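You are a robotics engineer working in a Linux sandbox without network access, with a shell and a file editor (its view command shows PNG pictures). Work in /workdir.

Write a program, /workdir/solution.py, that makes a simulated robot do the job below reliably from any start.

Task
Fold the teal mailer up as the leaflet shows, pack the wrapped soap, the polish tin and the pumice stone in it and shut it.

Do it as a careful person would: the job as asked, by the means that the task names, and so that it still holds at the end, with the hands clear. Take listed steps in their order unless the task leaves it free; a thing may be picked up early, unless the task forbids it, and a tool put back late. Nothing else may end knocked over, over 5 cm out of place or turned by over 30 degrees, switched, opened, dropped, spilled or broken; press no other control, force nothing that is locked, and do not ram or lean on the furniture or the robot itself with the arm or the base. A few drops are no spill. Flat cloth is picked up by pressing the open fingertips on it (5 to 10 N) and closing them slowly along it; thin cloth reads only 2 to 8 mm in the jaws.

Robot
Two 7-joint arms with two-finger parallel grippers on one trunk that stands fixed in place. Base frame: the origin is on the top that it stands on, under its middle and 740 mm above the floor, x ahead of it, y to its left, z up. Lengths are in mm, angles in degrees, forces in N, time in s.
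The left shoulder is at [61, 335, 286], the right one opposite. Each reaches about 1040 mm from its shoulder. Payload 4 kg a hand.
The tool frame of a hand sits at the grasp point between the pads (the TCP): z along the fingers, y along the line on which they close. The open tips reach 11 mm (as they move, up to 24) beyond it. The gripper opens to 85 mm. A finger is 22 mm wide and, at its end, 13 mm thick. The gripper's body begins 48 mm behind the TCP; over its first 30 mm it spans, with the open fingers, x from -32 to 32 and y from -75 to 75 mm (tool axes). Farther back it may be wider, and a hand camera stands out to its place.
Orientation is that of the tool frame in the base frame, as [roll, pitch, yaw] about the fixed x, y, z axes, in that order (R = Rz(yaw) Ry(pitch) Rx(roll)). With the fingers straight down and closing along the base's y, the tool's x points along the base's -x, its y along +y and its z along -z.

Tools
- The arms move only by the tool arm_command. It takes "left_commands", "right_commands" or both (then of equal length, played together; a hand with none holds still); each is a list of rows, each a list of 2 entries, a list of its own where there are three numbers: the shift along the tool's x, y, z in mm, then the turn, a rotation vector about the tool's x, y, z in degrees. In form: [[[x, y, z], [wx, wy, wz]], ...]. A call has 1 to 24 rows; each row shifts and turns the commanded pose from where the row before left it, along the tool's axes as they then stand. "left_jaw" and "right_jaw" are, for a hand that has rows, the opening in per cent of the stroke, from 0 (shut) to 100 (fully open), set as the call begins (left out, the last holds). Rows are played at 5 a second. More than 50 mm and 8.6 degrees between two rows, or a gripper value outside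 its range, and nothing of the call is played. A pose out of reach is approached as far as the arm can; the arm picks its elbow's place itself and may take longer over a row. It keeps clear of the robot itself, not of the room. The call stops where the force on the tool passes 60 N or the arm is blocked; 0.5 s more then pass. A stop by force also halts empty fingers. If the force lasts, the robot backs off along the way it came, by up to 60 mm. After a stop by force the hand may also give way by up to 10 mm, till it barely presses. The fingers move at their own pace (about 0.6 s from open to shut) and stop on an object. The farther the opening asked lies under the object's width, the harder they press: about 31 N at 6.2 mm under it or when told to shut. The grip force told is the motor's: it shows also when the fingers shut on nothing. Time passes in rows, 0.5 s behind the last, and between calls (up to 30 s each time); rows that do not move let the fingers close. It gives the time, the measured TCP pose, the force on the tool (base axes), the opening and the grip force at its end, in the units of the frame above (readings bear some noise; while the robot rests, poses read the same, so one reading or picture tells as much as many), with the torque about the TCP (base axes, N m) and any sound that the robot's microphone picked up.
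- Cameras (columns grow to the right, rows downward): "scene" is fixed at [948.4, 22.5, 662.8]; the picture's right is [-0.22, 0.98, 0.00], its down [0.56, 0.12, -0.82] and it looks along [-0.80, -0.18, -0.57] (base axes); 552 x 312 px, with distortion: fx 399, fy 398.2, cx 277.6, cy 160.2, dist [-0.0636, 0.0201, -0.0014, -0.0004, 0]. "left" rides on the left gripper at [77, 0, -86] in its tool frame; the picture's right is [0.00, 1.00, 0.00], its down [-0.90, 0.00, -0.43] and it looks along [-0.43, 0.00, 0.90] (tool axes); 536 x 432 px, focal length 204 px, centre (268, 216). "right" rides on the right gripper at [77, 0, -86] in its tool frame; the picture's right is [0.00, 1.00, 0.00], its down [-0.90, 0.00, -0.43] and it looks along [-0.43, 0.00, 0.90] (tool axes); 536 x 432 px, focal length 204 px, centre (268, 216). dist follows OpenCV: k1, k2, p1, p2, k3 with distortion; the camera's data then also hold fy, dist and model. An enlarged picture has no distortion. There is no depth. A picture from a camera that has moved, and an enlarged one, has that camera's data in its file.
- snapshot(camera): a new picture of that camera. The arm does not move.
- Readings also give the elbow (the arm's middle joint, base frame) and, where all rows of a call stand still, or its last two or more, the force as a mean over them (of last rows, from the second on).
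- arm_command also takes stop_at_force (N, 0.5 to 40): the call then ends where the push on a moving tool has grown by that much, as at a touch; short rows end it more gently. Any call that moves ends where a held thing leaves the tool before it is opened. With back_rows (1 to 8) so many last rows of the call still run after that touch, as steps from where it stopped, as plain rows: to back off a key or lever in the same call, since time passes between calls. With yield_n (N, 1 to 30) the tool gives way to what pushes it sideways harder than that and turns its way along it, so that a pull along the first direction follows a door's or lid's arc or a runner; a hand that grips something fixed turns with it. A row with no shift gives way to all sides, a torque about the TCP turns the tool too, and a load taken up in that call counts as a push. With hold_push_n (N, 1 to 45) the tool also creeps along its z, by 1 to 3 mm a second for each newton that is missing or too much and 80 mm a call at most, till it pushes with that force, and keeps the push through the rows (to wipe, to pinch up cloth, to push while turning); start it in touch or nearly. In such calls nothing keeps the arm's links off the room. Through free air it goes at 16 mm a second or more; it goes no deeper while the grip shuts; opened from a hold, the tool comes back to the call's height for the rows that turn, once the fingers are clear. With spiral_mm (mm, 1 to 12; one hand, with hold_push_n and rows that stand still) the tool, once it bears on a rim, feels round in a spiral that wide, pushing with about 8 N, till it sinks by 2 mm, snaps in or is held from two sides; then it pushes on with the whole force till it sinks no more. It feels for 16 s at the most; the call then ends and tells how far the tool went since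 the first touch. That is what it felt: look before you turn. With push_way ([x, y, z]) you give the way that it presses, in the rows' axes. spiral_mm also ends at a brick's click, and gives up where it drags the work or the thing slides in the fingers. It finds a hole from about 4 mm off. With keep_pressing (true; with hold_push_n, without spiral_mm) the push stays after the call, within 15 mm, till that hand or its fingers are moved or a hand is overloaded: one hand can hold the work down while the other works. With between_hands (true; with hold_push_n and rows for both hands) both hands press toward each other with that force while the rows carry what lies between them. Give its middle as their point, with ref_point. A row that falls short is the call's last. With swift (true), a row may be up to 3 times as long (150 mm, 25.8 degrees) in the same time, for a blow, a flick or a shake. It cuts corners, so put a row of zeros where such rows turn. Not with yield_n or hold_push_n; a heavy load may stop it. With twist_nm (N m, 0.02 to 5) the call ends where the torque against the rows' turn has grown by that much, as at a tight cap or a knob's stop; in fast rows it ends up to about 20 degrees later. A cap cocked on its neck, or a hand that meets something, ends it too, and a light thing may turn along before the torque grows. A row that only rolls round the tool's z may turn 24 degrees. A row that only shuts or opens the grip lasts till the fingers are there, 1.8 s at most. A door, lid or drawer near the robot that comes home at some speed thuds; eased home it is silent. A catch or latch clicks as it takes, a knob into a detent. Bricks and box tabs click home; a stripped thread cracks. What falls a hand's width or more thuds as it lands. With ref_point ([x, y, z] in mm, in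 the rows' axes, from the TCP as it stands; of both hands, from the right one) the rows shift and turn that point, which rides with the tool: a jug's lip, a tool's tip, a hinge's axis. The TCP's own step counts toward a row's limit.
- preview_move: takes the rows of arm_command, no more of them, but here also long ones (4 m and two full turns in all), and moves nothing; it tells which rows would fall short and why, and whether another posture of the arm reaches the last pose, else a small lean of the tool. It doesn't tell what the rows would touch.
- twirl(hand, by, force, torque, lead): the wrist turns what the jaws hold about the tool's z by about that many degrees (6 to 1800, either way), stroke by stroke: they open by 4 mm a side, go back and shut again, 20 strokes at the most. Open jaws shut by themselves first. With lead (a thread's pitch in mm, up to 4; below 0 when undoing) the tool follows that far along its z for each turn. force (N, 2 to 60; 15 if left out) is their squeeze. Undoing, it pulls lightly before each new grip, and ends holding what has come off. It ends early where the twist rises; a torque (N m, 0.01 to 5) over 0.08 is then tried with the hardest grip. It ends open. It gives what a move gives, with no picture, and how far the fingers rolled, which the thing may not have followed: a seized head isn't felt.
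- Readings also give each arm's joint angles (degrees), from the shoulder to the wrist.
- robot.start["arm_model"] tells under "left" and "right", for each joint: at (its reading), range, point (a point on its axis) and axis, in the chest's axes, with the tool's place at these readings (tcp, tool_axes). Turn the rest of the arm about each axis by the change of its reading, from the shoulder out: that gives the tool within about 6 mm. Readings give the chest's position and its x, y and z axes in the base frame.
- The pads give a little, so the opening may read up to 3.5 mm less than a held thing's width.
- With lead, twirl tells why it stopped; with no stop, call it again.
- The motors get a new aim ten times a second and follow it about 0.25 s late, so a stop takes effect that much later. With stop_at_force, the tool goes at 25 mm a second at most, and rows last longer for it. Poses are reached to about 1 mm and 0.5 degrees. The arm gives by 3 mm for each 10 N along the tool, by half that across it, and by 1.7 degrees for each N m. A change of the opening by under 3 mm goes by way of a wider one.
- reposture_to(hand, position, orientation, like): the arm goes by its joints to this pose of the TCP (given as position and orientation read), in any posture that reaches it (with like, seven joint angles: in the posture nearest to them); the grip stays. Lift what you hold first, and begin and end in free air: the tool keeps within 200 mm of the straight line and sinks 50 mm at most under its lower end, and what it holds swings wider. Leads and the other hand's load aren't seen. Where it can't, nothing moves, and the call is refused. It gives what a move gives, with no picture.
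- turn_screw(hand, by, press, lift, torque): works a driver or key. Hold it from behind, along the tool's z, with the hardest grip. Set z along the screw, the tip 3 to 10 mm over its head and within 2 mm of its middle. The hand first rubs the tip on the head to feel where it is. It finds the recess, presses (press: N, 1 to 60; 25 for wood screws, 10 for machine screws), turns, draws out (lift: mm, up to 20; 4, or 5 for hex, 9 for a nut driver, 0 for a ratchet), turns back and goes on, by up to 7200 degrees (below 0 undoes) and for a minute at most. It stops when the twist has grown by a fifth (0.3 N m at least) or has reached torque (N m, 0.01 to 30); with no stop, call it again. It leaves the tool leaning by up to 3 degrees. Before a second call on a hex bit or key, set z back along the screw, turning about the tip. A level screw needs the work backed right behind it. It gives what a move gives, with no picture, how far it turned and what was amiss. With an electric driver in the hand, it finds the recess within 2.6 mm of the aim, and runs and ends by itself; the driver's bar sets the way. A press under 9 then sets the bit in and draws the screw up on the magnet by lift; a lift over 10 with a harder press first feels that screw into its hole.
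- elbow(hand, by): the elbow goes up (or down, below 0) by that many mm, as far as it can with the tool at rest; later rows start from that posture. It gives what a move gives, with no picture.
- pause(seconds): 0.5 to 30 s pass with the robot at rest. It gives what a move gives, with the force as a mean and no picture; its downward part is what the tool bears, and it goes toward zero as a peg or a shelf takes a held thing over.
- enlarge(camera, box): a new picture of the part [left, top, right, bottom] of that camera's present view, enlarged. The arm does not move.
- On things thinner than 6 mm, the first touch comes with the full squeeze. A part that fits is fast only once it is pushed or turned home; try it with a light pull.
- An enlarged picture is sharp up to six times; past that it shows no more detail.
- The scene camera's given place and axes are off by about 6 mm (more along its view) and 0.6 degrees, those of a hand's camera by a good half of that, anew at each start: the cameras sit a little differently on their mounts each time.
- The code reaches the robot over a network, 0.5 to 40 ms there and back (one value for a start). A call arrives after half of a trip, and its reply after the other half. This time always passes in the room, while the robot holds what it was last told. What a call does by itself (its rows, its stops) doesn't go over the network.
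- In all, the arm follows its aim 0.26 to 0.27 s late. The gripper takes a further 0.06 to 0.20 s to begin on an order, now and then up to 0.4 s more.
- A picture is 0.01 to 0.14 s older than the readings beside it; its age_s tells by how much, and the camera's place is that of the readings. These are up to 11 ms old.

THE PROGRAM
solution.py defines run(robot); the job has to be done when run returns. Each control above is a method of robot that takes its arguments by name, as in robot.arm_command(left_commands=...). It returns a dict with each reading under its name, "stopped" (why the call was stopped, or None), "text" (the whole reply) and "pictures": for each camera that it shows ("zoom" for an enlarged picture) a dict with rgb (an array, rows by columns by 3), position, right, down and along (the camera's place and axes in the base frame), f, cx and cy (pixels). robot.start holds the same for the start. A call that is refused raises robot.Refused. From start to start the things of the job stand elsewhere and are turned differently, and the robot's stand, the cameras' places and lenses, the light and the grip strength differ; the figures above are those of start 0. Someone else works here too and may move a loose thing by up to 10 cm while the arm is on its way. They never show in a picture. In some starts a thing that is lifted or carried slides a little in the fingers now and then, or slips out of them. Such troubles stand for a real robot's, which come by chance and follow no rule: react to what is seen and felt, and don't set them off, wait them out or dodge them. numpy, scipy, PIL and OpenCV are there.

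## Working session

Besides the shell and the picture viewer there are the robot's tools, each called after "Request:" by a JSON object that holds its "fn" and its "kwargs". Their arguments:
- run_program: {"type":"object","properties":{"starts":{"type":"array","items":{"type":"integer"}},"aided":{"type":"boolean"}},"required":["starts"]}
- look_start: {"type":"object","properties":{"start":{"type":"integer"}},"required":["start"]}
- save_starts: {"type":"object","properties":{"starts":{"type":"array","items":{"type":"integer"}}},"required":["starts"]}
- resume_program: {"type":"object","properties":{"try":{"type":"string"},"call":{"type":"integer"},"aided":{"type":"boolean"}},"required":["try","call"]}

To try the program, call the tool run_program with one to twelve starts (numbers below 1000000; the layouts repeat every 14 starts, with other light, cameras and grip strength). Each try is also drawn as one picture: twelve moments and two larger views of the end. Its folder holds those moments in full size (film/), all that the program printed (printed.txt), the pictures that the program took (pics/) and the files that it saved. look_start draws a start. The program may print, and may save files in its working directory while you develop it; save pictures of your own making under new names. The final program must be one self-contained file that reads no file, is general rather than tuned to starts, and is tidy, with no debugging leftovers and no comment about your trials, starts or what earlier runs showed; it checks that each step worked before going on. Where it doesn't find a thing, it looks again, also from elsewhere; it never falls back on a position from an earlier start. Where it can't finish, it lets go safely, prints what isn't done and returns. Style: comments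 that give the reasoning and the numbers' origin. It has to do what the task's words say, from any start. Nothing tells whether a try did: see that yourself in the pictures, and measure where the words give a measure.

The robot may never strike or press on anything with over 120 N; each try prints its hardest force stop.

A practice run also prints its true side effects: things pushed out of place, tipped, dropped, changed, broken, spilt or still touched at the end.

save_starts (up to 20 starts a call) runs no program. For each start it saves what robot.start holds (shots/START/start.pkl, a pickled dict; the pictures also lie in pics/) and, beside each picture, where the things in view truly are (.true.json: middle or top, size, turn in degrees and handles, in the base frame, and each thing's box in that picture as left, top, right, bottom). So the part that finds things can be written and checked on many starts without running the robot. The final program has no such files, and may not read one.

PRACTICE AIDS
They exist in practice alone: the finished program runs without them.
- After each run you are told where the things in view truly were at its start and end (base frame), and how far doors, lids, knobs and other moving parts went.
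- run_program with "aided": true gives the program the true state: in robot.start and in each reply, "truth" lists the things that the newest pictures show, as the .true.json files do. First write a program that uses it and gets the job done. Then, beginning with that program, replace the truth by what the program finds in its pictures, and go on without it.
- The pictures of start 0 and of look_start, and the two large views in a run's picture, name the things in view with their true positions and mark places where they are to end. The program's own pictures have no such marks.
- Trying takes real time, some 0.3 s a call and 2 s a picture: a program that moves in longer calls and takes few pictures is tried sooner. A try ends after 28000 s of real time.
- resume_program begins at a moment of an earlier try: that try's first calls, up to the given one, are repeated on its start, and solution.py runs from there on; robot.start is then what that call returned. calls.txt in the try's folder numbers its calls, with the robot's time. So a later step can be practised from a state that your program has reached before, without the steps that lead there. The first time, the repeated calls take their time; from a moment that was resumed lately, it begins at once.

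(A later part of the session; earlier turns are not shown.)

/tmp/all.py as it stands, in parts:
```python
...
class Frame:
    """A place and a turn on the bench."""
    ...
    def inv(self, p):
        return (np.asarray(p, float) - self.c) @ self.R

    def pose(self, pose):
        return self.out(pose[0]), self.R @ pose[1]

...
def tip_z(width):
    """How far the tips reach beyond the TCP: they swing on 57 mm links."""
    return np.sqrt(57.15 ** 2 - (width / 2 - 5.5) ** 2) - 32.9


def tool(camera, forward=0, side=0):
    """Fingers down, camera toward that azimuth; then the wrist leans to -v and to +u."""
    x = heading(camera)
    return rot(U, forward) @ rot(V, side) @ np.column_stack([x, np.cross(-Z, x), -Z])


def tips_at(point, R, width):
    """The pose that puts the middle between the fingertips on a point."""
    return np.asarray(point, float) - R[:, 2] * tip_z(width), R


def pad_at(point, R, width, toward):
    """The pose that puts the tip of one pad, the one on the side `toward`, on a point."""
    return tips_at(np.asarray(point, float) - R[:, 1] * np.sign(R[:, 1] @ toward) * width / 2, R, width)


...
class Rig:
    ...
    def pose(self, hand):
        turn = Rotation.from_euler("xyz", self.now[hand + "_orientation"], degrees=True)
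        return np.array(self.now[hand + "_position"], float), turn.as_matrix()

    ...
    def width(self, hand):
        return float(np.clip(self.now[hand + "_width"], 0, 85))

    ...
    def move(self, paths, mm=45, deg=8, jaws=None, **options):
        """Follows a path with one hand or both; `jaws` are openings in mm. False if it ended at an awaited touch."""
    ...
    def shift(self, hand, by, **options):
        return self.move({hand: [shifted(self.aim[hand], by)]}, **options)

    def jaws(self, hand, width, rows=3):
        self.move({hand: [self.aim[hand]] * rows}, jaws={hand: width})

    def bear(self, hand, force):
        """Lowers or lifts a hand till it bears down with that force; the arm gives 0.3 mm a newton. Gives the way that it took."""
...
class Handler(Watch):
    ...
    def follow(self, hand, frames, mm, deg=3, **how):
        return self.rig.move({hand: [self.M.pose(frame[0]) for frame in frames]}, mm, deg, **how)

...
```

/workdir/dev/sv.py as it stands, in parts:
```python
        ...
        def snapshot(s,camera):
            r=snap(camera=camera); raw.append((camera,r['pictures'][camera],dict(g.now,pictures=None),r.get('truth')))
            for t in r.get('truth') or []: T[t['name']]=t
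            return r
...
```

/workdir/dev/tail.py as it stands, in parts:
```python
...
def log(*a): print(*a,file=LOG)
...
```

```bash
cd /workdir; W=150 ./lg 065_start36 10 11 | grep -v "travel\|make_way\|go_to" | cut -c1-150 | awk 'NR>20' | head -110
```

```text
380 489s bear R[-69,-56,29] F[0,2,13] w2.9 [1,0],0.6 
 look#386 [ 275.5 -122.1 89.8] [0,0],0.2 share 0.90 fw=90/90 rfe=96/93 lfe=-19/-19 bw=78/76 rbe=94/90 lbe=-12/-12 l=-34/-30 0.1s
387 494s roll L[215,-30,6] F[0,0,5] w53.9 (rF[0,1,12]) [0,0],0.2 
388 495s bite L[215,-30,6] F[-1,0,4] w53.9 (rF[-1,1,14]) [0,0],0.2 
389 497s bite L[205,-30,6] F[7,-1,8] w55.5 (rF[0,1,13]) [0,0],0.2 
390 498s bite L[203,-29,5] F[10,0,7] w55.6 (rF[-2,1,11]) [-1,0],0.2 
391 499s bite L[202,-30,5] F[12,-1,3] w56.4 (rF[-5,0,15]) [-3,0],0.2 
392 503s roll L[177,-29,56] F[6,1,4] w55.2 (rF[-6,0,13]) [-4,0],0.2 riw=39 rwt=15 
393 505s roll L[212,-29,12] F[0,0,0] w53.5 (rF[-4,0,11]) [-2,0],0.2 riw=15 rwt=1 
394 507s roll L[190,-29,32] F[9,1,6] w56.1 (rF[-5,0,11]) [-3,0],0.2 riw=30 rwt=6 
395 512s roll L[78,-23,104] F[0,-1,1] w53.9 (rF[-2,0,11]) [-2,0],0.2 riw=42 rwt=15 row=66 
396 514s roll L[61,-21,103] F[1,-1,2] w53.9 (rF[-2,0,9]) [-2,0],0.2 row=77 
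397 516s roll L[158,-29,67] F[0,0,0] w53.6 (rF[-1,-1,11]) [-1,-1],0.2 riw=21 rwt=4 row=36 
398 518s roll L[242,2,97] F[1,1,0] w53.6 (rF[1,0,11]) [-1,-1],0.2 
 look#400 [ 276.1 -122.7 89.5] [0,0],0.5 share 0.92 fw=90/90 rfe=96/93 lfe=-19/-19 bw=77/76 rbe=94/90 lbe=-14/-12 l=-32/-30 row=34/35 rwt=13/4 riw=12/
401 519s roll L[242,1,36] F[0,0,0] w53.6 (rF[3,-1,9]) [0,0],0.5 
402 525s roll L[127,2,75] F[2,0,1] w53.6 (rF[1,-1,11]) [0,0],0.5 rwt=8 riw=27 row=90 
403 529s roll L[79,-1,40] F[0,0,3] w58.8 (rF[0,0,9]) [-1,1],0.5 riw=55 rwt=60 rbe=97 
404 529s roll L[85,-1,37] F[0,0,7] w47.3 (rF[0,0,7]) [0,1],0.5 riw=82 rwt=54 rbe=92 
405 530s roll L[88,-1,37] F[-5,-2,8] w40.3 (rF[0,0,10]) [0,1],0.5 rwt=49 riw=100 row=89 rbe=89 
406 532s roll L[91,17,43] F[-14,-12,16] w39.3 (rF[10,5,8]) [2,10],2.5 rwt=46 riw=109 
407 534s roll L[91,17,43] F[-13,-12,16] w39.1 (rF[9,4,5]) [2,10],2.5 
408 536s roll L[89,13,44] F[2,-2,2] w36.0 (rF[1,4,9]) [-1,7],2.5 riw=111 bw=78 
409 537s roll L[90,12,45] F[2,0,3] w33.7 [-1,8],1.5 rwt=47 STOP stopped in row 2 (left hand): the force on the tool changed by as much as was asked; t
410 538s bear L[93,12,42] F[9,-1,15] w19.5 (rF[-4,1,0]) [-2,8],1.5 row=90 rbe=92 
411 539s bear L[93,12,42] F[11,-1,23] w17.8 [-2,8],1.5 riw=114 
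412 539s bear L[94,12,41] F[13,0,26] w17.4 (rF[-4,1,3]) [-2,8],1.5 rwt=49 
413 540s bear L[94,12,39] F[14,0,27] w16.9 (rF[-4,1,0]) [-2,8],1.5 rwt=51 
414 541s bear L[94,12,36] F[13,1,26] w16.6 (rF[-4,1,2]) [-2,8],1.5 rwt=53 bw=80 
415 542s bear L[94,12,33] F[13,2,24] w16.2 (rF[-5,-1,3]) [-2,8],1.5 rwt=55 
416 543s bear L[96,12,26] F[13,-2,16] w11.1 (rF[-7,0,1]) [-3,7],1.5 riw=122 rfe=90 rbe=90 
417 544s bear L[95,12,23] F[15,0,18] w10.8 (rF[-7,0,0]) [-3,7],1.5 
418 544s bear L[96,12,18] F[14,-1,19] w10.8 (rF[-6,1,1]) [-3,7],1.5 
419 545s bear L[95,13,16] F[15,2,26] w11.7 (rF[-7,1,1]) [-3,7],1.5 rwt=56 
420 546s bear L[95,13,15] F[16,3,29] w11.1 (rF[-7,0,-1]) [-3,7],1.5 
421 546s bear L[95,12,14] F[18,1,37] w10.8 (rF[-8,0,1]) [-4,7],1.5 riw=120 rwt=58 bw=81 
422 547s bear L[95,12,14] F[18,3,39] w10.5 (rF[-9,-2,0]) [-4,7],1.5 riw=118 rwt=61 
423 548s bear L[95,12,14] F[15,2,21] w10.5 (rF[-7,-1,0]) [-4,7],2.5 rwt=63 
424 549s bear L[95,12,14] F[11,1,9] w10.3 (rF[-8,-2,1]) [-4,7],2.5 riw=116 
425 550s bear L[95,12,14] F[9,0,3] w10.3 (rF[-8,-2,2]) [-4,7],2.5 
426 551s bear L[95,13,14] F[9,-1,0] w10.3 (rF[-8,-2,2]) [-4,7],2.5 
427 552s roll L[90,11,18] F[0,0,5] w44.6 [-1,7],1.5 riw=98 rwt=54 
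428 554s roll L[93,-35,82] F[0,0,0] w44.6 [0,6],0.5 riw=71 rwt=35 row=52 rbe=88 
 look#430 [ 269. -122.8 90.7] [0,-1],-0.7 share 0.82 fw=90/89 rfe=97/90 lfe=-19/-19 bw=82/80 rbe=94/88 lbe=-15/-12 l=-32/-30 row=50/52 rwt=52/35 riw=4
FAILED the side wall's tabs did not catch
431 556s recover L[93,-68,154] F[0,-1,1] w44.6 [0,-1],-0.7 
432 557s recover R[-71,-57,29] F[0,1,0] w44.0 [0,-1],-0.7 fw=76 
433 559s recover R[-81,-58,102] F[1,0,0] w44.0 [0,-1],-0.7 
450 elbow right [-68,29,12,75,-6,76,5] 
454 elbow left [69,29,-19,68,9,85,63] 
463 elbow right [-21,0,-52,105,0,75,-61] 
464 reposture_to right [-21,0,-52,105,0,75,-61] 
469 elbow right [2,13,-58,107,12,66,-14] 
470 reposture_to right [50,7,-1,108,0,65,0] 
475 elbow right [55,-1,-13,106,0,75,62] 
 look#477 [ 269.4 -123.1 90.4] [0,-1],-0.4 share 0.84 fw=80/76 rfe=97/90 lfe=-19/-19 bw=80/80 rbe=94/88 lbe=-11/-12 l=-30/-30 row=52/52 rwt=50/35 riw=
=== 11 roll the first side wall call 477 t 598 cpu 56
 plan 0.77 at [ 269.4 -123.1 90.4] stay left [for=30 sid=15] hold [u=-70 v=-56.5 cam=180 for=0 sid=0] 0.5s
481 elbow right [44,16,21,128,-9,37,-106] 
484 elbow right [43,19,20,130,-12,32,-103] 
 look#486 [ 270.3 -123.9 90.1] [1,0],-0.1 share 0.86 fw=79/76 rfe=97/90 lfe=-20/-19 bw=81/80 rbe=94/88 lbe=-11/-12 l=-31/-30 row=51/52 rwt=50/35 riw=5
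487 614s take R[-70,-57,31] F[0,-1,0] w60.1 [1,0],-0.1 
488 616s take R[-70,-57,26] F[0,-1,1] w2.9 [0,-2],-0.1 fw=90 bw=78 
489 617s bear R[-70,-58,26] F[-1,1,12] w2.9 [0,-2],-0.1 
490 618s bear R[-70,-58,26] F[-2,3,16] w2.9 [0,-2],-0.1 
494 elbow left [30,33,15,117,-34,63,5] 
 look#496 [ 271.1 -124.1 90.2] [0,-1],-0.2 share 0.67 fw=90/90 rfe=97/90 lfe=-20/-19 bw=78/78 rbe=94/88 lbe=-14/-12 l=-29/-30 row=51/51 rwt=50/35 riw=
497 623s roll L[244,3,36] F[0,0,1] w54.8 (rF[0,2,14]) [0,-1],-0.2 
498 629s roll L[126,4,78] F[1,-1,0] w54.8 (rF[-2,1,12]) [0,-1],-0.2 
499 633s roll L[88,2,40] F[19,3,9] w63.0 (rF[-13,-3,13]) [-5,-3],-0.2 rwt=44 riw=88 row=91 rbe=94 rfe=108 
500 634s roll L[93,1,39] F[14,1,7] w60.0 (rF[-13,-3,12]) [-6,-3],-0.2 rwt=47 riw=95 rfe=102 
501 636s roll L[97,1,36] F[10,1,5] w54.1 (rF[-12,-2,12]) [-5,-3],-0.2 rwt=50 riw=104 rfe=97 
502 638s roll L[100,24,38] F[4,-1,7] w55.7 (rF[-8,-1,11]) [-5,-1],0.8 rwt=47 riw=114 rbe=92 rfe=94 
503 644s roll L[100,25,38] F[4,-1,5] w54.5 (rF[-9,-1,10]) [-5,-1],0.8 rwt=50 bw=80 
504 650s roll L[101,25,38] F[6,0,6] w54.3 (rF[-7,-1,9]) [-5,-1],0.8 
505 652s roll L[100,25,20] F[8,1,14] w56.0 (rF[-7,0,11]) [-5,-1],0.8 rwt=55 
506 652s bear L[99,25,19] F[8,3,22] w57.6 (rF[-7,-2,8]) [-5,-1],0.8 riw=103 rwt=64 
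507 653s bear L[99,25,18] F[8,2,24] w58.1 (rF[-7,-2,8]) [-5,-1],0.8 riw=98 rwt=68 
508 654s bear L[98,24,18] F[7,2,24] w58.6 (rF[-6,-1,9]) [-5,-1],0.8 riw=96 rwt=70 
509 655s bear L[98,24,18] F[7,2,25] w58.9 (rF[-7,-1,8]) [-5,-1],0.8 riw=94 rwt=72 bw=82 
510 655s bear L[98,24,17] F[8,2,31] w59.5 (rF[-6,-2,8]) [-5,-1],0.8 riw=90 rwt=75 
511 656s bear L[98,24,17] F[10,4,32] w59.5 (rF[-7,-1,10]) [-5,-1],0.8 riw=87 rwt=78 
512 657s bear L[98,23,16] F[9,5,38] w59.8 (rF[-8,-2,7]) [-5,-1],0.8 riw=84 rwt=81 
513 658s bear L[98,23,16] F[9,5,39] w60.0 (rF[-7,-2,8]) [-5,-1],0.8 riw=82 rwt=83 
514 659s bear L[98,22,16] F[4,0,6] w56.6 (rF[-4,2,1]) [-6,0],0.8 riw=95 rwt=73 STOP stopped in row 1 (left hand): the held thing left the tool 
515 660s bear (lF[5,1,5]) R[-73,-57,23] F[-11,0,10] w3.2 [-5,0],0.8 
516 661s bear L[98,22,17] F[2,-2,5] w55.5 (rF[-2,2,4]) [-6,1],0.8 riw=97 rfe=92 STOP stopped in row 1 (left hand): the held thing left the tool 
517 662s bear (lF[5,-1,7]) R[-73,-57,23] F[-8,0,7] w3.2 [-6,1],0.8 riw=99 
518 663s bear L[99,23,15] F[14,5,49] w53.6 (rF[-9,0,7]) [-6,1],0.8 riw=96 rwt=74 
519 664s bear L[99,23,15] F[13,3,47] w53.6 (rF[-10,-1,6]) [-6,1],0.8 
520 664s bear L[99,23,15] F[12,2,43] w54.1 (rF[-9,0,8]) [-6,1],0.8 
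521 665s bear L[99,23,17] F[9,1,24] w54.1 (rF[-9,0,6]) [-6,1],0.8 
522 666s bear L[100,24,18] F[5,-2,13] w53.5 (rF[-9,0,8]) [-6,1],0.8 
523 667s bear L[101,25,18] F[5,-1,6] w50.8 (rF[-8,1,9]) [-5,1],0.8 riw=98 rwt=72 
524 667s bear L[99,26,18] F[-5,-1,4] w17.8 [-5,2],0.8 riw=112 rbe=90 rwt=68 rfe=90 STOP stopped in row 1 (left hand): the held thing left the tool 
525 668s bear (lF[-5,-2,4]) R[-70,-55,23] F[0,2,6] w3.2 [-3,2],0.8 
526 669s bear L[99,26,17] F[-7,-3,3] w9.2 (rF[3,3,4]) [-1,2],0.8 
527 670s bear L[99,27,17] F[-5,-3,3] w9.2 (rF[3,3,6]) [-1,2],0.8 
528 671s roll L[99,25,19] F[0,-2,0] w44.4 (rF[2,1,6]) [-2,0],-0.2 row=89 riw=97 rwt=65 
529 673s roll L[103,-23,82] F[0,0,-2] w44.1 (rF[0,0,5]) [-1,-2],-0.2 riw=71 rwt=43 row=52 rbe=85 
 look#531 [ 271.8 -126.7 90.2] [2,-1],-0.2 share 0.82 fw=90/90 rfe=97/90 lfe=-20/-19 bw=82/82 rbe=94/85 lbe=-16/-12 l=-28/-30 row=53/52 rwt=37/43 riw=
FAILED the side wall's tabs did not catch
532 675s recover L[105,-46,152] F[-1,0,0] w44.1 (rF[1,1,7]) [1,-1],-0.2 
533 676s recover R[-68,-56,23] F[0,0,0] w44.0 [1,0],-0.2 fw=76 
534 678s recover R[-68,-56,99] F[-1,0,0] w44.0 [1,0],-0.2 
549 elbow right [-49,20,15,89,-5,71,5] 
557 elbow left [69,30,-19,66,9,85,63] 
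566 elbow right [-6,0,-38,105,0,75,-61] 
571 elbow right [6,11,-50,108,9,65,-10] 
572 reposture_to right [42,6,-8,109,1,65,-1] 
```

```bash
cd /workdir; for r in 065_start36 065_start39 065_start32; do echo "## $r"; awk '/^===/{on=($3=="roll")} on' runs/$r/log.txt | awk '/^===/{print; n=0; next} /look#/&&/row=3|low=3|row=4|low=4|row=5|low=5/{n=1; print; next} n>0&&n<11&&/ roll /{print; n++} /click/{print}' | sed 's/  */ /g; s/dM=//; s/, /,/g; s/; the commanded pose is now the measured one//; s/([lr]F[^)]*)//' | cut -c1-135 | tail -n +$([ $r = 065_start36 ] && echo 24 || echo 1); done
```

```text
## 065_start36
503 644s roll L[100,25,38] F[4,-1,5] w54.5  [-5,-1],0.8 rwt=50 bw=80 
504 650s roll L[101,25,38] F[6,0,6] w54.3  [-5,-1],0.8 
505 652s roll L[100,25,20] F[8,1,14] w56.0  [-5,-1],0.8 rwt=55 
528 671s roll L[99,25,19] F[0,-2,0] w44.4  [-2,0],-0.2 row=89 riw=97 rwt=65 
 look#531 [ 271.8 -126.7 90.2] [2,-1],-0.2 share 0.82 fw=90/90 rfe=97/90 lfe=-20/-19 bw=82/82 rbe=94/85 lbe=-16/-12 l=-28/-30 row=53/52
 look#579 [ 272. -125.9 89.8] [0,0],0.2 share 0.85 fw=80/76 rfe=97/90 lfe=-20/-19 bw=81/82 rbe=94/85 lbe=-11/-12 l=-29/-30 row=54/52 rw
=== 12 roll the first side wall call 579 t 718 cpu 62
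 look#588 [ 272.7 -127.1 89.6] [1,1],0.4 share 0.87 fw=79/76 rfe=97/90 lfe=-19/-19 bw=83/82 rbe=94/85 lbe=-11/-12 l=-30/-30 row=54/52 r
 look#599 [ 274.7 -127.5 89.6] [1,1],-0.6 share 0.85 fw=90/90 rfe=97/90 lfe=-19/-19 bw=80/78 rbe=94/85 lbe=-11/-12 l=-31/-30 row=51/52 
600 744s roll L[257,-1,30] F[0,-1,1] w54.1  [1,1],-0.6 
601 749s roll L[147,0,85] F[0,-1,1] w54.1  [1,1],0.4 
602 754s roll L[80,-1,36] F[1,0,1] w54.1  [0,1],0.4 riw=76 rwt=48 row=87 rbe=89 
603 755s roll L[87,0,32] F[-1,1,0] w40.4  [0,1],0.4 riw=86 rwt=52 row=89 
604 756s roll L[93,-1,30] F[0,0,4] w24.6  [0,1],0.4 rwt=54 riw=101 rbe=91 
605 758s roll L[95,14,32] F[2,0,1] w23.6 [1,1],0.4 rwt=50 riw=108 STOP stopped in row 7 (left hand): the held thing left the tool 
606 759s roll R[-69,-55,25] F[0,-1,9] w3.6 [1,2],0.4 
607 760s roll L[96,20,33] F[-2,0,0] w22.8 [1,2],0.4 STOP stopped in row 3 (left hand): the held thing left the tool 
608 761s roll R[-69,-55,25] F[3,1,9] w3.6 [1,2],0.4 
609 762s roll L[99,27,33] F[-4,-2,-1] w22.8  [1,3],0.4 rwt=53 riw=111 
621 775s bear L[100,26,14] F[8,2,41] w9.7 [0,3],0.4 riw=100 rwt=80 : click,click 
=== 15 roll the second side wall call 682 t 858 cpu 77
 look#702 [235.7 1.4 120.1] [3,-1],-0.1 share 0.82 lfe=93/93 bw=85/83 lbe=93/93 l=-31/-30 low=45/33 lwt=12/6 liw=12/22 0.1s
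703 889s roll  R[-240,0,38] F[0,0,1] w54.1 [3,-1],-0.1 
704 894s roll  R[-124,-1,75] F[0,1,1] w54.1 [3,-1],-0.1 lwt=11 liw=33 low=87 
705 898s roll  R[-80,-1,38] F[0,-1,3] w55.9 [3,-1],-0.1 liw=40 lwt=84 low=90 
706 899s roll  R[-85,-1,34] F[1,0,2] w41.1 [3,-1],-0.1 lwt=88 liw=47 low=88 lbe=89 
707 900s roll  R[-92,0,31] F[3,-1,0] w26.3 [3,-1],-0.1 liw=66 
708 902s roll  R[-98,26,34] F[5,-4,2] w23.4 [1,4],-2.1 lwt=85 liw=80 lfe=90 
709 903s roll  R[-100,26,35] F[1,-2,6] w9.3 [-1,4],-2.1 lwt=70 liw=110 low=90 
710 905s roll  R[-100,26,35] F[3,-1,1] w10.1 [0,2],-1.1 
711 907s roll  R[-100,26,15] F[2,-1,10] w9.7 [0,2],-1.1 liw=98 lwt=82 : click,click 
711 907s roll  R[-100,26,15] F[2,-1,10] w9.7 [0,2],-1.1 liw=98 lwt=82 : click,click 
715 911s roll  R[-100,25,18] F[1,2,0] w44.0 [1,0],-0.1 
## 065_start39
=== 9 roll the first side wall call 291 t 378 cpu 44
 look#345 [321.4 -99.7 89.9] [0,0],0.1 share 0.96 fw=90/90 rfe=94/93 lfe=-12/-12 bw=78/78 rbe=94/90 lbe=-20/-19 l=-33/-32 row=39/40 rwt
346 440s roll L[243,3,36] F[0,0,0] w54.1  [0,0],0.1 
347 446s roll L[125,2,74] F[1,0,0] w54.1  [0,0],0.1 rwt=8 riw=28 row=90 
348 450s roll L[79,1,39] F[1,1,4] w56.9  [0,0],0.1 riw=54 rwt=65 rbe=96 
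349 451s roll L[86,1,36] F[1,0,4] w42.3  [0,0],0.1 rwt=58 riw=84 rbe=94 
350 452s roll L[92,1,31] F[0,0,2] w26.7 [0,0],0.1 rwt=54 riw=98 row=89 rbe=89 STOP stopped in row 2 (left hand): the held thing left th
351 453s roll R[-69,-56,27] F[-1,-1,6] w3.1 [0,0],0.1 
352 454s roll L[93,1,30] F[-2,-1,1] w26.9  [1,0],0.1 
353 456s roll L[95,12,32] F[0,1,0] w23.0 [2,2],0.1 rwt=50 riw=108 STOP stopped in row 6 (left hand): the held thing left the tool 
354 456s roll R[-68,-54,27] F[-1,-1,8] w3.1 [1,2],0.1 riw=110 
355 458s roll L[96,18,33] F[0,0,-1] w22.4 [2,4],0.1 STOP stopped in row 4 (left hand): the held thing left the tool 
370 471s bear L[101,25,13] F[1,1,2] w10.3 [1,5],1.1 riw=100 rwt=80 : click,click STOP stopped in row 1 (left hand): the held thing left
=== 12 roll the second side wall call 427 t 557 cpu 67
 look#447 [322.3 2.6 90.3] [-1,-1],-0.3 share 0.91 lfe=93/92 bw=84/84 lbe=93/92 l=-31/-32 low=37/38 lwt=13/1 liw=13/20 0.2s
448 588s roll  R[-241,4,36] F[0,0,0] w54.7 [-1,-1],-0.3 
449 593s roll  R[-124,4,74] F[-2,-1,1] w54.7 [-1,-1],-0.3 lwt=10 liw=32 low=90 
450 597s roll  R[-79,1,36] F[-3,0,2] w55.4 [-1,-2],-0.3 liw=35 lwt=87 lfe=94 
451 598s roll  R[-85,2,32] F[-2,1,3] w40.3 [-1,-1],-0.3 liw=45 lwt=89 
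452 599s roll  R[-92,2,29] F[-4,1,6] w25.1 [-1,-1],-0.3 liw=64 
453 600s roll R[-94,15,28] F[0,1,0] w22.9 [-1,0],-1.3 liw=70 lbe=90 lfe=91 STOP stopped in row 6 (right hand): the held thing left the 
454 601s roll L[100,-1,23] F[1,2,8] w9.9 [-1,0],-1.3,tilt1 
455 603s roll  R[-98,26,34] F[4,-2,3] w22.9 [-2,1],-1.3 liw=73 lfe=90 
456 604s roll  R[-100,26,36] F[-1,-2,8] w9.5 [-1,0],-1.3 lwt=68 liw=112 
457 606s roll  R[-100,25,36] F[0,-1,0] w10.9 [-1,-1],-1.3 liw=108 
458 608s roll  R[-100,27,15] F[1,0,9] w9.7 [-1,-1],-0.3 liw=98 lwt=83 : click,click 
## 065_start32
=== 9 roll the first side wall call 299 t 373 cpu 38
 look#353 [ 324.8 -102.1 89.7] [0,0],0.3 share 0.85 fw=90/90 rfe=94/89 lfe=-30/-29 bw=75/76 rbe=95/90 lbe=-13/-12 l=-30/-30 row=44/35 r
354 431s roll L[241,1,41] F[0,0,0] w54.2  [0,0],0.3 
355 437s roll L[125,-1,76] F[1,0,1] w54.2  [0,0],0.3 rwt=9 riw=26 row=89 
356 441s roll L[78,0,41] F[-1,1,3] w57.3  [-1,0],0.3 riw=60 rwt=58 rbe=96 
357 442s roll L[86,0,38] F[0,-1,3] w36.5  [-1,0],0.3 rwt=48 riw=87 rfe=91 rbe=93 
358 443s roll L[92,0,34] F[1,0,5] w25.2  [-1,0],0.3 rwt=46 riw=105 rbe=89 
359 445s roll L[94,19,40] F[-8,-9,10] w23.8  [0,9],2.3 rwt=44 riw=110 
360 447s roll L[95,20,39] F[-7,-8,8] w21.3  [0,9],2.3 riw=114 
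361 449s roll L[94,17,39] F[0,-3,1] w19.9  [-1,7],2.3 bw=78 
362 450s roll L[95,18,38] F[1,-1,-2] w17.4 [-1,8],2.3 rwt=48 riw=116 STOP stopped in row 3 (left hand): the force on the tool changed b
383 467s roll L[94,17,16] F[1,-1,3] w44.0 [0,7],1.3 riw=104 rwt=75 
=== 12 roll the second side wall call 439 t 549 cpu 56
 look#464 [283.5 22.3 120. ] [0,-2],-0.0 share 0.86 lfe=93/92 bw=83/83 lbe=93/93 l=-31/-30 low=47/36 lwt=12/7 liw=12/19 0.2s
465 585s roll  R[-241,-1,38] F[0,0,0] w54.2 [0,-2],-0.0 
466 591s roll  R[-124,-2,76] F[-1,1,1] w53.6 [0,-2],-0.0 lwt=11 liw=25 low=90 
467 594s roll  R[-80,0,38] F[0,0,2] w54.5 [1,-2],-0.0 liw=38 lwt=82 
468 595s roll  R[-86,-1,34] F[0,1,2] w39.0 [1,-2],-0.0 lwt=88 liw=47 low=88 lbe=89 
469 597s roll R[-93,0,32] F[-1,-1,0] w26.2 [0,-2],-0.0 liw=65 lfe=90 STOP stopped in row 2 (right hand): the held thing left the tool 
470 598s roll L[100,-1,24] F[-3,-1,9] w9.3 [0,-2],-0.0 
471 598s roll  R[-92,-1,31] F[0,0,2] w26.2 [0,-2],-0.0 
472 600s roll  R[-98,27,34] F[5,-2,2] w23.1 [1,1],-2.0 liw=78 
473 602s roll  R[-99,27,36] F[1,-2,4] w9.5 [1,1],-2.0 lwt=72 liw=108 low=90 
474 605s roll  R[-99,26,35] F[4,-1,0] w9.5 [1,0],-1.0 
475 606s roll R[-100,27,34] F[3,-2,0] w9.5 [0,1],-1.0 lwt=80 liw=100 : click,click STOP stopped in row 3 (right hand): the force on the
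```

```bash
cd /workdir; for r in 065_start36 065_start39 065_start32; do echo "## $r"; awk '/^===/{k=$2; if($3=="roll"&&done) exit; if($3=="roll") done=1; if (k>=5) print; next} k>=5&&/ bw=[0-9]*( |$)/{print}' runs/$r/log.txt | sed 's/  */ /g; s/dM=//; s/, /,/g; s/; the commanded pose is now the measured one//; s/([lr]F[^)]*)//' | cut -c1-120; done
```

```text
## 065_start36
=== 5 fold the back wall call 140 t 194 cpu 20
165 225s fold_back R[-116,56,122] F[0,1,0] w60.5 [0,-1],1.4 llw=3 l=6 bw=74 
166 226s pinch_flap R[-117,64,122] F[2,0,1] w2.7 [0,-1],1.4,tilt2 llw=-2 fw=92 bw=80 l=8 
167 227s fold_back R[-117,57,122] F[1,1,0] w3.2 [1,-2],1.4,tilt2 bw=83 l=6 
168 228s bear R[-117,57,119] F[0,2,4] w3.2 [-1,-2],1.4 bw=85 
170 231s fold_back R[-117,24,112] F[5,-2,19] w3.2 [0,-1],1.4,tilt1 bw=117 l=-26 
175 235s travel L[101,9,247] F[0,0,0] w44.0  [2,5],5.4,tilt2 llw=-5 l=-28 low=2 bw=118 
178 240s fold_back R[-120,3,93] F[-1,3,24] w3.1 [2,5],4.4,tilt4 lbe=-10 low=5 l=-51 bw=142 
179 248s fold_back L[100,7,248] F[0,-1,0] w44.0 R[-119,1,88] F[-1,0,14] w2.4 [2,5],4.4,tilt4 lbe=-28 l=-58 bw=148 
180 250s fold_back R[-118,37,110] F[0,-2,3] w2.4 [6,14],4.4,tilt4 lbe=-12 l=-28 bw=117 
181 252s fold_back R[-121,38,122] F[0,0,0] w85.4 [5,2],9.4 llw=-0 low=0 bw=92 
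182 254s fold_back R[-120,62,224] F[-1,0,0] w85.4 [5,2],9.4 bw=83 rbe=-12 
=== 6 fold the first front ear call 184 t 254 cpu 23
196 265s take R[-70,-56,26] F[0,-1,2] w2.8 [0,1],-0.4 fw=90 bw=79 
200 271s bear R[-68,-57,26] F[-1,0,10] w2.8 [1,-1],-0.6 bw=77 
=== 7 fold the first back ear call 212 t 288 cpu 25
230 322s travel R[-369,-238,247] F[0,0,1] w44.1 [-2,-2],-0.7 l=-30 bw=82 
=== 8 fold the first back ear call 267 t 352 cpu 39
276 372s take R[-69,-57,26] F[0,-1,1] w2.8 [1,-1],-0.4 fw=90 bw=78 
291 391s travel R[-361,-242,247] F[0,-1,-1] w43.9 [-1,-2],-1.2 bw=82 
=== 9 fold the first back ear call 325 t 416 cpu 46
334 436s take R[-69,-56,27] F[1,0,0] w2.9 [-1,2],0.1 fw=90 bw=78 
344 457s ease L[69,33,22] F[-1,0,1] w0.0  [1,1],-0.3 rbe=155 bw=74 
345 457s ease L[65,38,21] F[1,-1,1] w0.0  [1,1],-0.3 rbe=162 bw=72 
=== 10 roll the first side wall call 349 t 462 cpu 49
356 469s right_back_wall L[101,8,49] F[1,0,2] w0.0  [-2,0],-0.5 bw=90 
357 470s right_back_wall L[100,8,77] F[0,1,0] w0.0  [-2,0],-0.5 bw=82 
361 473s bear R[-72,-54,25] F[0,-1,1] w2.9 [-3,2],-0.5 bw=80 
379 488s take R[-70,-56,29] F[-1,0,0] w2.9 [0,0],-0.4 fw=90 bw=76 
408 536s roll L[89,13,44] F[2,-2,2] w36.0  [-1,7],2.5 riw=111 bw=78 
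414 541s bear L[94,12,36] F[13,1,26] w16.6  [-2,8],1.5 rwt=53 bw=80 
421 546s bear L[95,12,14] F[18,1,37] w10.8  [-4,7],1.5 riw=120 rwt=58 bw=81 
## 065_start39
=== 5 fold the back wall call 149 t 187 cpu 18
163 207s fold_back L[114,54,124] F[1,1,1] w60.0 [2,0],-0.9,tilt3 rlw=3 fw=94 l=6 bw=72 
164 208s pinch_flap L[114,63,123] F[-1,1,2] w2.7 [2,0],-0.9,tilt6 rlw=-0 fw=97 bw=77 
165 209s fold_back L[115,58,124] F[0,2,1] w2.7 [2,-1],-0.9,tilt7 l=4 bw=80 
166 210s bear L[114,57,119] F[1,3,2] w2.7 [1,0],-0.9,tilt4 fw=94 bw=83 
167 211s bear L[114,57,113] F[0,3,1] w2.7 [1,0],-0.9,tilt1 fw=92 bw=86 
172 216s fold_back L[113,25,102] F[4,-4,20] w2.7 [1,0],-0.9 l=-29 bw=120 
179 236s fold_back L[118,63,226] F[1,0,0] w85.3 [4,1],-3.9 bw=84 lbe=-20 
=== 6 fold the first front ear call 181 t 236 cpu 20
189 243s take R[-70,-56,25] F[0,0,2] w2.8 [-1,1],-0.1 fw=90 bw=80 
202 259s ease L[65,-34,24] F[0,1,0] w0.0  [-2,1],-0.1 rfe=167 bw=79 
=== 7 fold the first back ear call 206 t 264 cpu 22
209 284s bring R[-92,5,23] F[0,-1,2] w2.6 [-3,-4],-45.0 bw=75 
223 303s ease L[140,36,27] F[2,2,2] w0.0 [-5,-6],-1.2,tilt2 rbe=28 row=-8 rwt=2 rlw=-1 riw=2 low=2 bw=108 STOP stopped i
224 305s recover L[145,27,100] F[0,1,-1] w0.0 [-4,-4],-1.2,tilt3 rbe=4 row=-2 bw=84 
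=== 8 fold the first back ear call 265 t 337 cpu 41
277 358s take R[-70,-57,26] F[0,0,0] w2.8 [-1,-1],-0.1 fw=90 bw=80 
286 371s ease L[126,25,23] F[1,0,0] w0.0  [-1,-1],0.1 rbe=73 bw=87 
287 374s ease L[65,37,21] F[0,0,1] w0.0  [-1,0],0.1 rbe=162 bw=76 
288 376s fold_ear L[65,37,21] F[1,-1,1] w0.0 R[-70,-56,25] F[-1,0,12] w2.9 [-1,0],0.1 bw=74 
=== 9 roll the first side wall call 291 t 378 cpu 44
298 386s right_back_wall L[100,8,48] F[0,0,5] w0.0  [-1,1],-0.2 bw=92 
299 388s right_back_wall L[100,8,77] F[-1,0,0] w0.0  [0,1],-0.2 bw=84 
309 396s bring R[-40,-92,25] F[0,1,0] w2.9 [11,-18],15.9 bw=81 
321 405s take R[-71,-57,29] F[1,0,2] w2.8 [-2,0],0.3 fw=90 bw=78 
359 462s roll L[101,28,32] F[1,0,0] w11.1  [2,4],0.1 rwt=53 bw=80 
367 469s bear L[101,26,14] F[8,5,31] w9.5 [2,4],1.1 riw=111 rwt=69 bw=82 
373 474s bear  R[-67,-53,26] F[-3,-1,0] w3.2 [1,4],1.1 bw=84 
=== 10 fold the second front ear call 384 t 482 cpu 47
=== 11 fold the second back ear call 409 t 514 cpu 49
## 065_start32
=== 5 fold the back wall call 155 t 187 cpu 18
170 207s fold_back L[115,54,123] F[0,2,0] w60.2 [1,-2],-1.0,tilt1 rlw=3 l=6 bw=73 
171 208s pinch_flap L[114,61,124] F[1,2,1] w2.5 [0,-1],-1.0,tilt4 rlw=-1 fw=94 bw=79 
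172 209s fold_back L[115,56,124] F[1,2,0] w2.5 [1,-2],-1.0,tilt4 l=4 bw=82 
173 210s bear L[115,55,119] F[0,2,1] w2.5 [1,-2],-1.0,tilt2 fw=92 bw=85 
177 215s fold_back L[114,24,108] F[6,-2,19] w3.1 [1,-2],-1.0 l=-28 bw=118 
183 232s fold_back L[119,36,117] F[0,0,0] w85.2 [3,-1],-3.0 bw=96 
184 234s fold_back L[117,61,227] F[0,1,1] w85.2 [3,-2],-4.0 bw=82 lbe=-12 
=== 6 fold the first front ear call 186 t 234 cpu 20
193 240s take R[-69,-57,26] F[0,0,0] w2.8 [-1,0],-0.0 fw=90 bw=78 
=== 7 fold the first back ear call 210 t 262 cpu 22
214 274s bring R[-96,1,25] F[-1,0,0] w2.7 [-7,-7],-44.9 bw=72 
225 291s ease L[138,41,29] F[2,2,1] w0.0 [-4,-4],-0.9,tilt2 rbe=27 row=-7 rlw=-5 low=2 bw=108 STOP stopped in row 22 (le
226 293s recover L[142,32,103] F[0,0,0] w0.0 [-3,-4],-0.9,tilt3 rbe=9 row=-2 bw=82 
=== 8 fold the first back ear call 272 t 327 cpu 35
284 348s take R[-67,-58,28] F[0,0,0] w3.0 [0,-2],0.3 fw=90 bw=79 
294 363s ease L[141,41,19] F[1,1,0] w0.0  [1,0],0.3 rbe=55 bw=73 
295 368s ease L[64,38,19] F[0,-1,0] w0.0  [1,0],0.3 rbe=165 bw=72 
=== 9 roll the first side wall call 299 t 373 cpu 38
308 381s right_back_wall L[101,8,49] F[0,-1,6] w0.0  [-1,-1],0.2 bw=92 
309 382s right_back_wall L[102,9,76] F[0,0,0] w0.0  [-1,-1],0.2 rbe=90 bw=82 
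313 385s bear R[-69,-56,27] F[0,0,0] w2.9 [-3,0],-0.8,tilt1 bw=80 
330 399s take R[-69,-57,29] F[0,1,0] w2.9 [-1,0],-0.7 fw=90 bw=76 
361 449s roll L[94,17,39] F[0,-3,1] w19.9  [-1,7],2.3 bw=78 
366 453s bear L[97,17,33] F[9,1,18] w12.3 [-1,8],2.3 rwt=56 riw=119 bw=80 
373 459s bear L[98,16,14] F[11,2,31] w9.8 [-2,8],2.3 riw=117 rwt=63 bw=82 
379 463s bear L[97,15,12] F[7,-2,7] w10.2  [-2,7],2.3 bw=83 
=== 10 fold the second front ear call 386 t 468 cpu 41
=== 11 fold the second back ear call 418 t 505 cpu 43
```

```bash
cd /workdir; sed -n '403,411p' runs/065_start36/calls.txt | cut -c1-400; cat /tmp/e2.py | head -30; cat mk
```

```text
403 528.6 s arm_command
404 529.3 s arm_command
405 530.2 s arm_command
406 532.4 s arm_command
407 533.5 s arm_command
408 536.0 s arm_command
409 537.0 s arm_command
410 537.8 s arm_command
411 538.6 s arm_command
def go(job,rig,robot):
    s,hand=1,'left'; c=SimpleNamespace(forward=15,side=15); job.M=Frame(267.1,-123.4,89.8); self=job
    log(robot.T['teal mailer']['centre'],robot.T['teal mailer']['yaw'],job.M.local(rig.aim[hand])[0])
    for z, width in ((33, 40), (30, 26)):
        self.follow(hand, [(pad_at((s * 106.5, 0, z), tool(-90), width, s * U),)], 6, 8, jaws={hand: width})
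    def seated(lean,v,z,side=0): return tips_at((s*100.3,v,z),tool(-90,lean,s*side),10),10,{}
    self.follow(hand,[seated(35,28,32)],6,5,jaws={hand:22})
    rig.jaws(hand,0,3)
    rig.jaws(hand,8,3)
    rig.heard=''
    for force in (14,20,26,32,38):
        if 'click' not in rig.heard: rig.bear(hand,force)
    robot.snapshot(camera='left'); robot.enlarge(camera='scene',box=[200,130,360,220])
    rig.bear(hand,0); rig.jaws(hand,44); rig.shift(hand,-80*rig.aim[hand][1][:,2],mm=20)
#!/bin/bash
cat "$@" > solution.py && python3 -m py_compile solution.py && echo built
```

```bash
cd /workdir; cat > /tmp/e3.py <<'E'
def go(job,rig,robot):
    s,hand=1,'left'; job.M=Frame(276.1,-122.7,89.5); self=job
    def L(): log('     aim',job.M.inv(rig.aim[hand][0]+rig.aim[hand][1][:,2]*tip_z(rig.width(hand))).round(1),'M',rig.now[hand+'_moment'],rig.now[hand+'_grasp_force'],[l[:150] for l in rig.now['text'].split('\n') if not l.startswith(('left_','right_','time','chest'))][:3])
    def astr(z,w,lean,v): return pad_at((s*106.5,v,z),tool(-90,lean),w,s*U),w,{}
    def seated(z): return tips_at((s*100.3,28,z),tool(-90,38),10),10,{}
    self.follow(hand,[astr(33,48,38,28)],6,5,jaws={hand:48}); L()
    robot.snapshot(camera='left'); robot.enlarge(camera='scene',box=[180,110,340,200])
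    for z,w in ((30,40),(28,30),(28,22)):
        self.follow(hand,[astr(z,w,38,28)]*2,6,5,jaws={hand:w}); L()
    robot.snapshot(camera='left'); robot.enlarge(camera='scene',box=[180,110,340,200])
    self.follow(hand,[seated(28)]*4,6,5,jaws={hand:0}); L()
    rig.jaws(hand,8,3); L()
    rig.heard=''
    rig.move({hand: [self.M.pose(seated(10)[0])]}, 4, stop_at_force=16); L()
    for force in (28,35,42,50):
        if 'click' not in rig.heard: rig.bear(hand,force); L()
    rig.bear(hand,0); rig.jaws(hand,44); rig.shift(hand,-80*rig.aim[hand][1][:,2],mm=20)
E
./x 065_start36 10 /tmp/e3.py
```

```text
built
```

Request:
{"fn": "resume_program", "kwargs": {"try": "065_start36", "call": 403, "aided": true}}

```text
start 36: the program ran to its end; ended at 555 s after 29 calls; force stops 0; side effects: set box front is still touched; picture: runs/066_start36/film.png
truly, at the start (base frame, mm): teal mailer middle [213.0, -69.0, 2.0], turned 106.0 degrees; wrapped soap middle [300.0, 222.0, 9.0], turned -36.0 degrees; teal mailer inside top [209.0, -70.0, 3.0], turned 106.0 degrees; polish tin middle [181.0, 285.0, 9.0], turned 132.0 degrees; pumice stone middle [47.0, 163.0, 9.0], turned -20.0 degrees; teal mailer front wall middle [296.0, -44.0, 2.0], turned to 0.0 degrees (shut 90.0, open 0.0); teal mailer right front ear middle [260.0, 75.0, 2.0], turned to -0.0 degrees (shut 90.0, open 0.0); teal mailer left front ear middle [330.0, -164.0, 2.0], turned to -0.0 degrees (shut 90.0, open 0.0); brass thumb nut middle [295.0, 515.0, 18.0], turned 90.0 degrees; teal mailer right outer wall middle [175.0, 60.0, 2.0], turned to -0.0 degrees (shut 90.0, open 0.0); teal mailer right wall top middle [166.0, 93.0, 2.0], turned to 0.0 degrees (shut 90.0, open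 0.0); terminal cap middle [295.0, 395.0, 13.0], turned 90.0 degrees; teal mailer left outer wall middle [251.0, -197.0, 2.0], turned to -0.0 degrees (shut 90.0, open 0.0); teal mailer right inner wall middle [157.0, 125.0, 2.0], turned to 0.0 degrees (shut 90.0, open 0.0); teal mailer left wall top middle [260.0, -230.0, 2.0], turned to 0.0 degrees (shut 90.0, open 0.0); teal mailer back wall middle [129.0, -93.0, 2.0], turned to -0.0 degrees (shut 90.0, open 0.0)
truly, at the end (base frame, mm): teal mailer middle [272.0, -117.0, 2.0], turned 90.0 degrees; wrapped soap middle [300.0, 222.0, 9.0], turned -36.0 degrees; teal mailer inside top [268.0, -117.0, 3.0], turned 90.0 degrees; polish tin middle [181.0, 285.0, 9.0], turned 132.0 degrees; pumice stone middle [47.0, 163.0, 9.0], turned -20.0 degrees; teal mailer left front ear middle [338.0, -240.0, 31.0], turned to -19.3 degrees (shut 90.0, open 0.0); teal mailer right front ear middle [330.0, 9.0, 31.0], turned to -3.5 degrees (shut 90.0, open 0.0); teal mailer front wall middle [329.0, -116.0, 32.0], turned to 89.9 degrees (shut 90.0, open 0.0); teal mailer left outer wall middle [273.0, -251.0, 2.0], turned to 0.1 degrees (shut 90.0, open 0.0); teal mailer right back ear middle [226.0, -1.0, 35.0], turned to 51.5 degrees (shut 90.0, open 0.0); teal mailer right outer wall middle [271.0, 17.0, 2.0], turned to 0.1 degrees (shut 90.0, open 0.0); teal mailer left wall top middle [273.0, -284.0, 2.0], turned to 0.0 degrees (shut 90.0, open 0.0); teal mailer right wall top middle [271.0, 51.0, 2.0], turned to 0.6 degrees (shut 90.0, open 0.0); teal mailer left back ear middle [203.0, -241.0, 28.0], turned to -13.0 degrees (shut 90.0, open 0.0); teal mailer left inner wall middle [274.0, -318.0, 2.0], turned to -0.0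 degrees (shut 90.0, open 0.0); teal mailer back wall middle [207.0, -117.0, 31.0], turned to 74.0 degrees (shut 90.0, open 0.0)
truly, parts that move: teal mailer front wall turns from 90 (shut) to 0 (open) degrees: 0 at the start, 0 to 150.3 on the way, 89.9 at the end; teal mailer right front ear turns from 90 (shut) to 0 (open) degrees: -0 at the start, -41.7 to 2.6 on the way, -3.5 at the end; teal mailer left front ear turns from 90 (shut) to 0 (open) degrees: -0 at the start, -41.7 to -0 on the way, -19.3 at the end; teal mailer right outer wall turns from 90 (shut) to 0 (open) degrees: -0 at the start, -8.9 to 1.2 on the way, 0.1 at the end; teal mailer right wall top turns from 90 (shut) to 0 (open) degrees: 0 at the start, 0 to 2.9 on the way, 0.6 at the end; teal mailer left outer wall turns from 90 (shut) to 0 (open) degrees: -0 at the start, -0 to 4.5 on the way, 0.1 at the end; teal mailer right inner wall turns from 90 (shut) to 0 (open) degrees: 0 at the start, 0 to 2.5 on the way, 0.7 at the end; teal mailer left wall top turns from 90 (shut) to 0 (open) degrees: 0 at the start, 0 to 0.1 on the way, 0 at the end
calls 378 pics 4 t 555 cpu 1
```

```bash
cd /workdir; grep -n '===\|FAILED' runs/065_start31/log.txt | cut -c1-110 | head -24; grep -n 'preview\|reposture\|elbow' runs/065_start31/log.txt | sed 's/  */ /g; s/, /,/g' | cut -c1-290 | awk '/preview/{p++} p>0{n++} n>0&&n<14'; grep -h preview runs/065_start39/log.txt | cut -c1-290
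```

```text
1:=== 1 find the mailer and the goods call 0 t 0 cpu 1
22:=== 2 lift the front wall call 43 t 35 cpu 5
49:=== 3 fold the front wall call 77 t 85 cpu 9
69:=== 4 raise the back wall call 104 t 127 cpu 12
100:=== 5 fold the back wall call 142 t 181 cpu 17
135:=== 6 fold the first front ear call 186 t 244 cpu 20
146:FAILED the left hand finds no way
194:=== 7 fold the first front ear call 269 t 307 cpu 27
215:=== 8 fold the first back ear call 295 t 346 cpu 29
234:=== 9 roll the first side wall call 316 t 391 cpu 42
241:FAILED the left hand finds no way
279:=== 10 roll the first side wall call 377 t 427 cpu 46
295:FAILED the left hand finds no way
331:=== 11 roll the first side wall call 448 t 480 cpu 50
346:FAILED the left hand finds no way
382:=== 12 roll the first side wall call 518 t 530 cpu 54
399:FAILED the left hand finds no way
145:199 preview left hand would fall short: row 8,9,10,11 (row 8: the arm would meet the robot's body; short by 8.0 mm and 0.0 degrees; another posture of the arm reaches the last pose)
151:206 elbow right [24,11,29,102,-6,68,-53] 
152:207 preview left hand would fall short: row 1 (row 1: joint 6,7 at its end (1 is at the shoulder); short by 66.0 mm and 11.0 degrees; another posture of the arm reaches the last pose)
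153:208 preview left hand would fall short: row 2 (row 2: joint 6,7 at its end (1 is at the shoulder); short by 63.0 mm and 10.0 degrees; another posture of the arm reaches the last pose)
154:209 preview left hand would fall short: row 5,6 (row 5: joint 6,7 at its end (1 is at the shoulder); short by 25.0 mm and 4.0 degrees; another posture of the arm reaches the last pose)
155:210 preview left hand would fall short: row 2 (row 2: joint 6,7 at its end (1 is at the shoulder); short by 63.0 mm and 10.0 degrees; another posture of the arm reaches the last pose)
156:211 preview left hand would fall short: row 1 (row 1: joint 6,7 at its end (1 is at the shoulder); short by 87.0 mm and 11.0 degrees; another posture of the arm reaches the last pose)
157:212 preview left hand would fall short: row 2 (row 2: joint 6,7 at its end (1 is at the shoulder); short by 86.0 mm and 11.0 degrees; another posture of the arm reaches the last pose)
158:213 preview left hand would fall short: row 5,6 (row 5: joint 6,7 at its end (1 is at the shoulder); short by 42.0 mm and 5.0 degrees; another posture of the arm reaches the last pose)
159:214 preview left hand would fall short: row 2 (row 2: joint 6,7 at its end (1 is at the shoulder); short by 86.0 mm and 11.0 degrees; another posture of the arm reaches the last pose)
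161:218 preview left hand would fall short: row 1 (row 1: joint 6,7 at its end (1 is at the shoulder); short by 122.0 mm and 2.0 degrees; another posture of the arm reaches the last pose)
162:219 preview left hand would fall short: row 2 (row 2: joint 6,7 at its end (1 is at the shoulder); short by 122.0 mm and 2.0 degrees; another posture of the arm reaches the last pose)
163:220 preview left hand would fall short: row 2,3,4,5,6 (row 2: joint 6,7 at its end (1 is at the shoulder); short by 22.0 mm and 0.0 degrees; another posture of the arm reaches the last pose)
```

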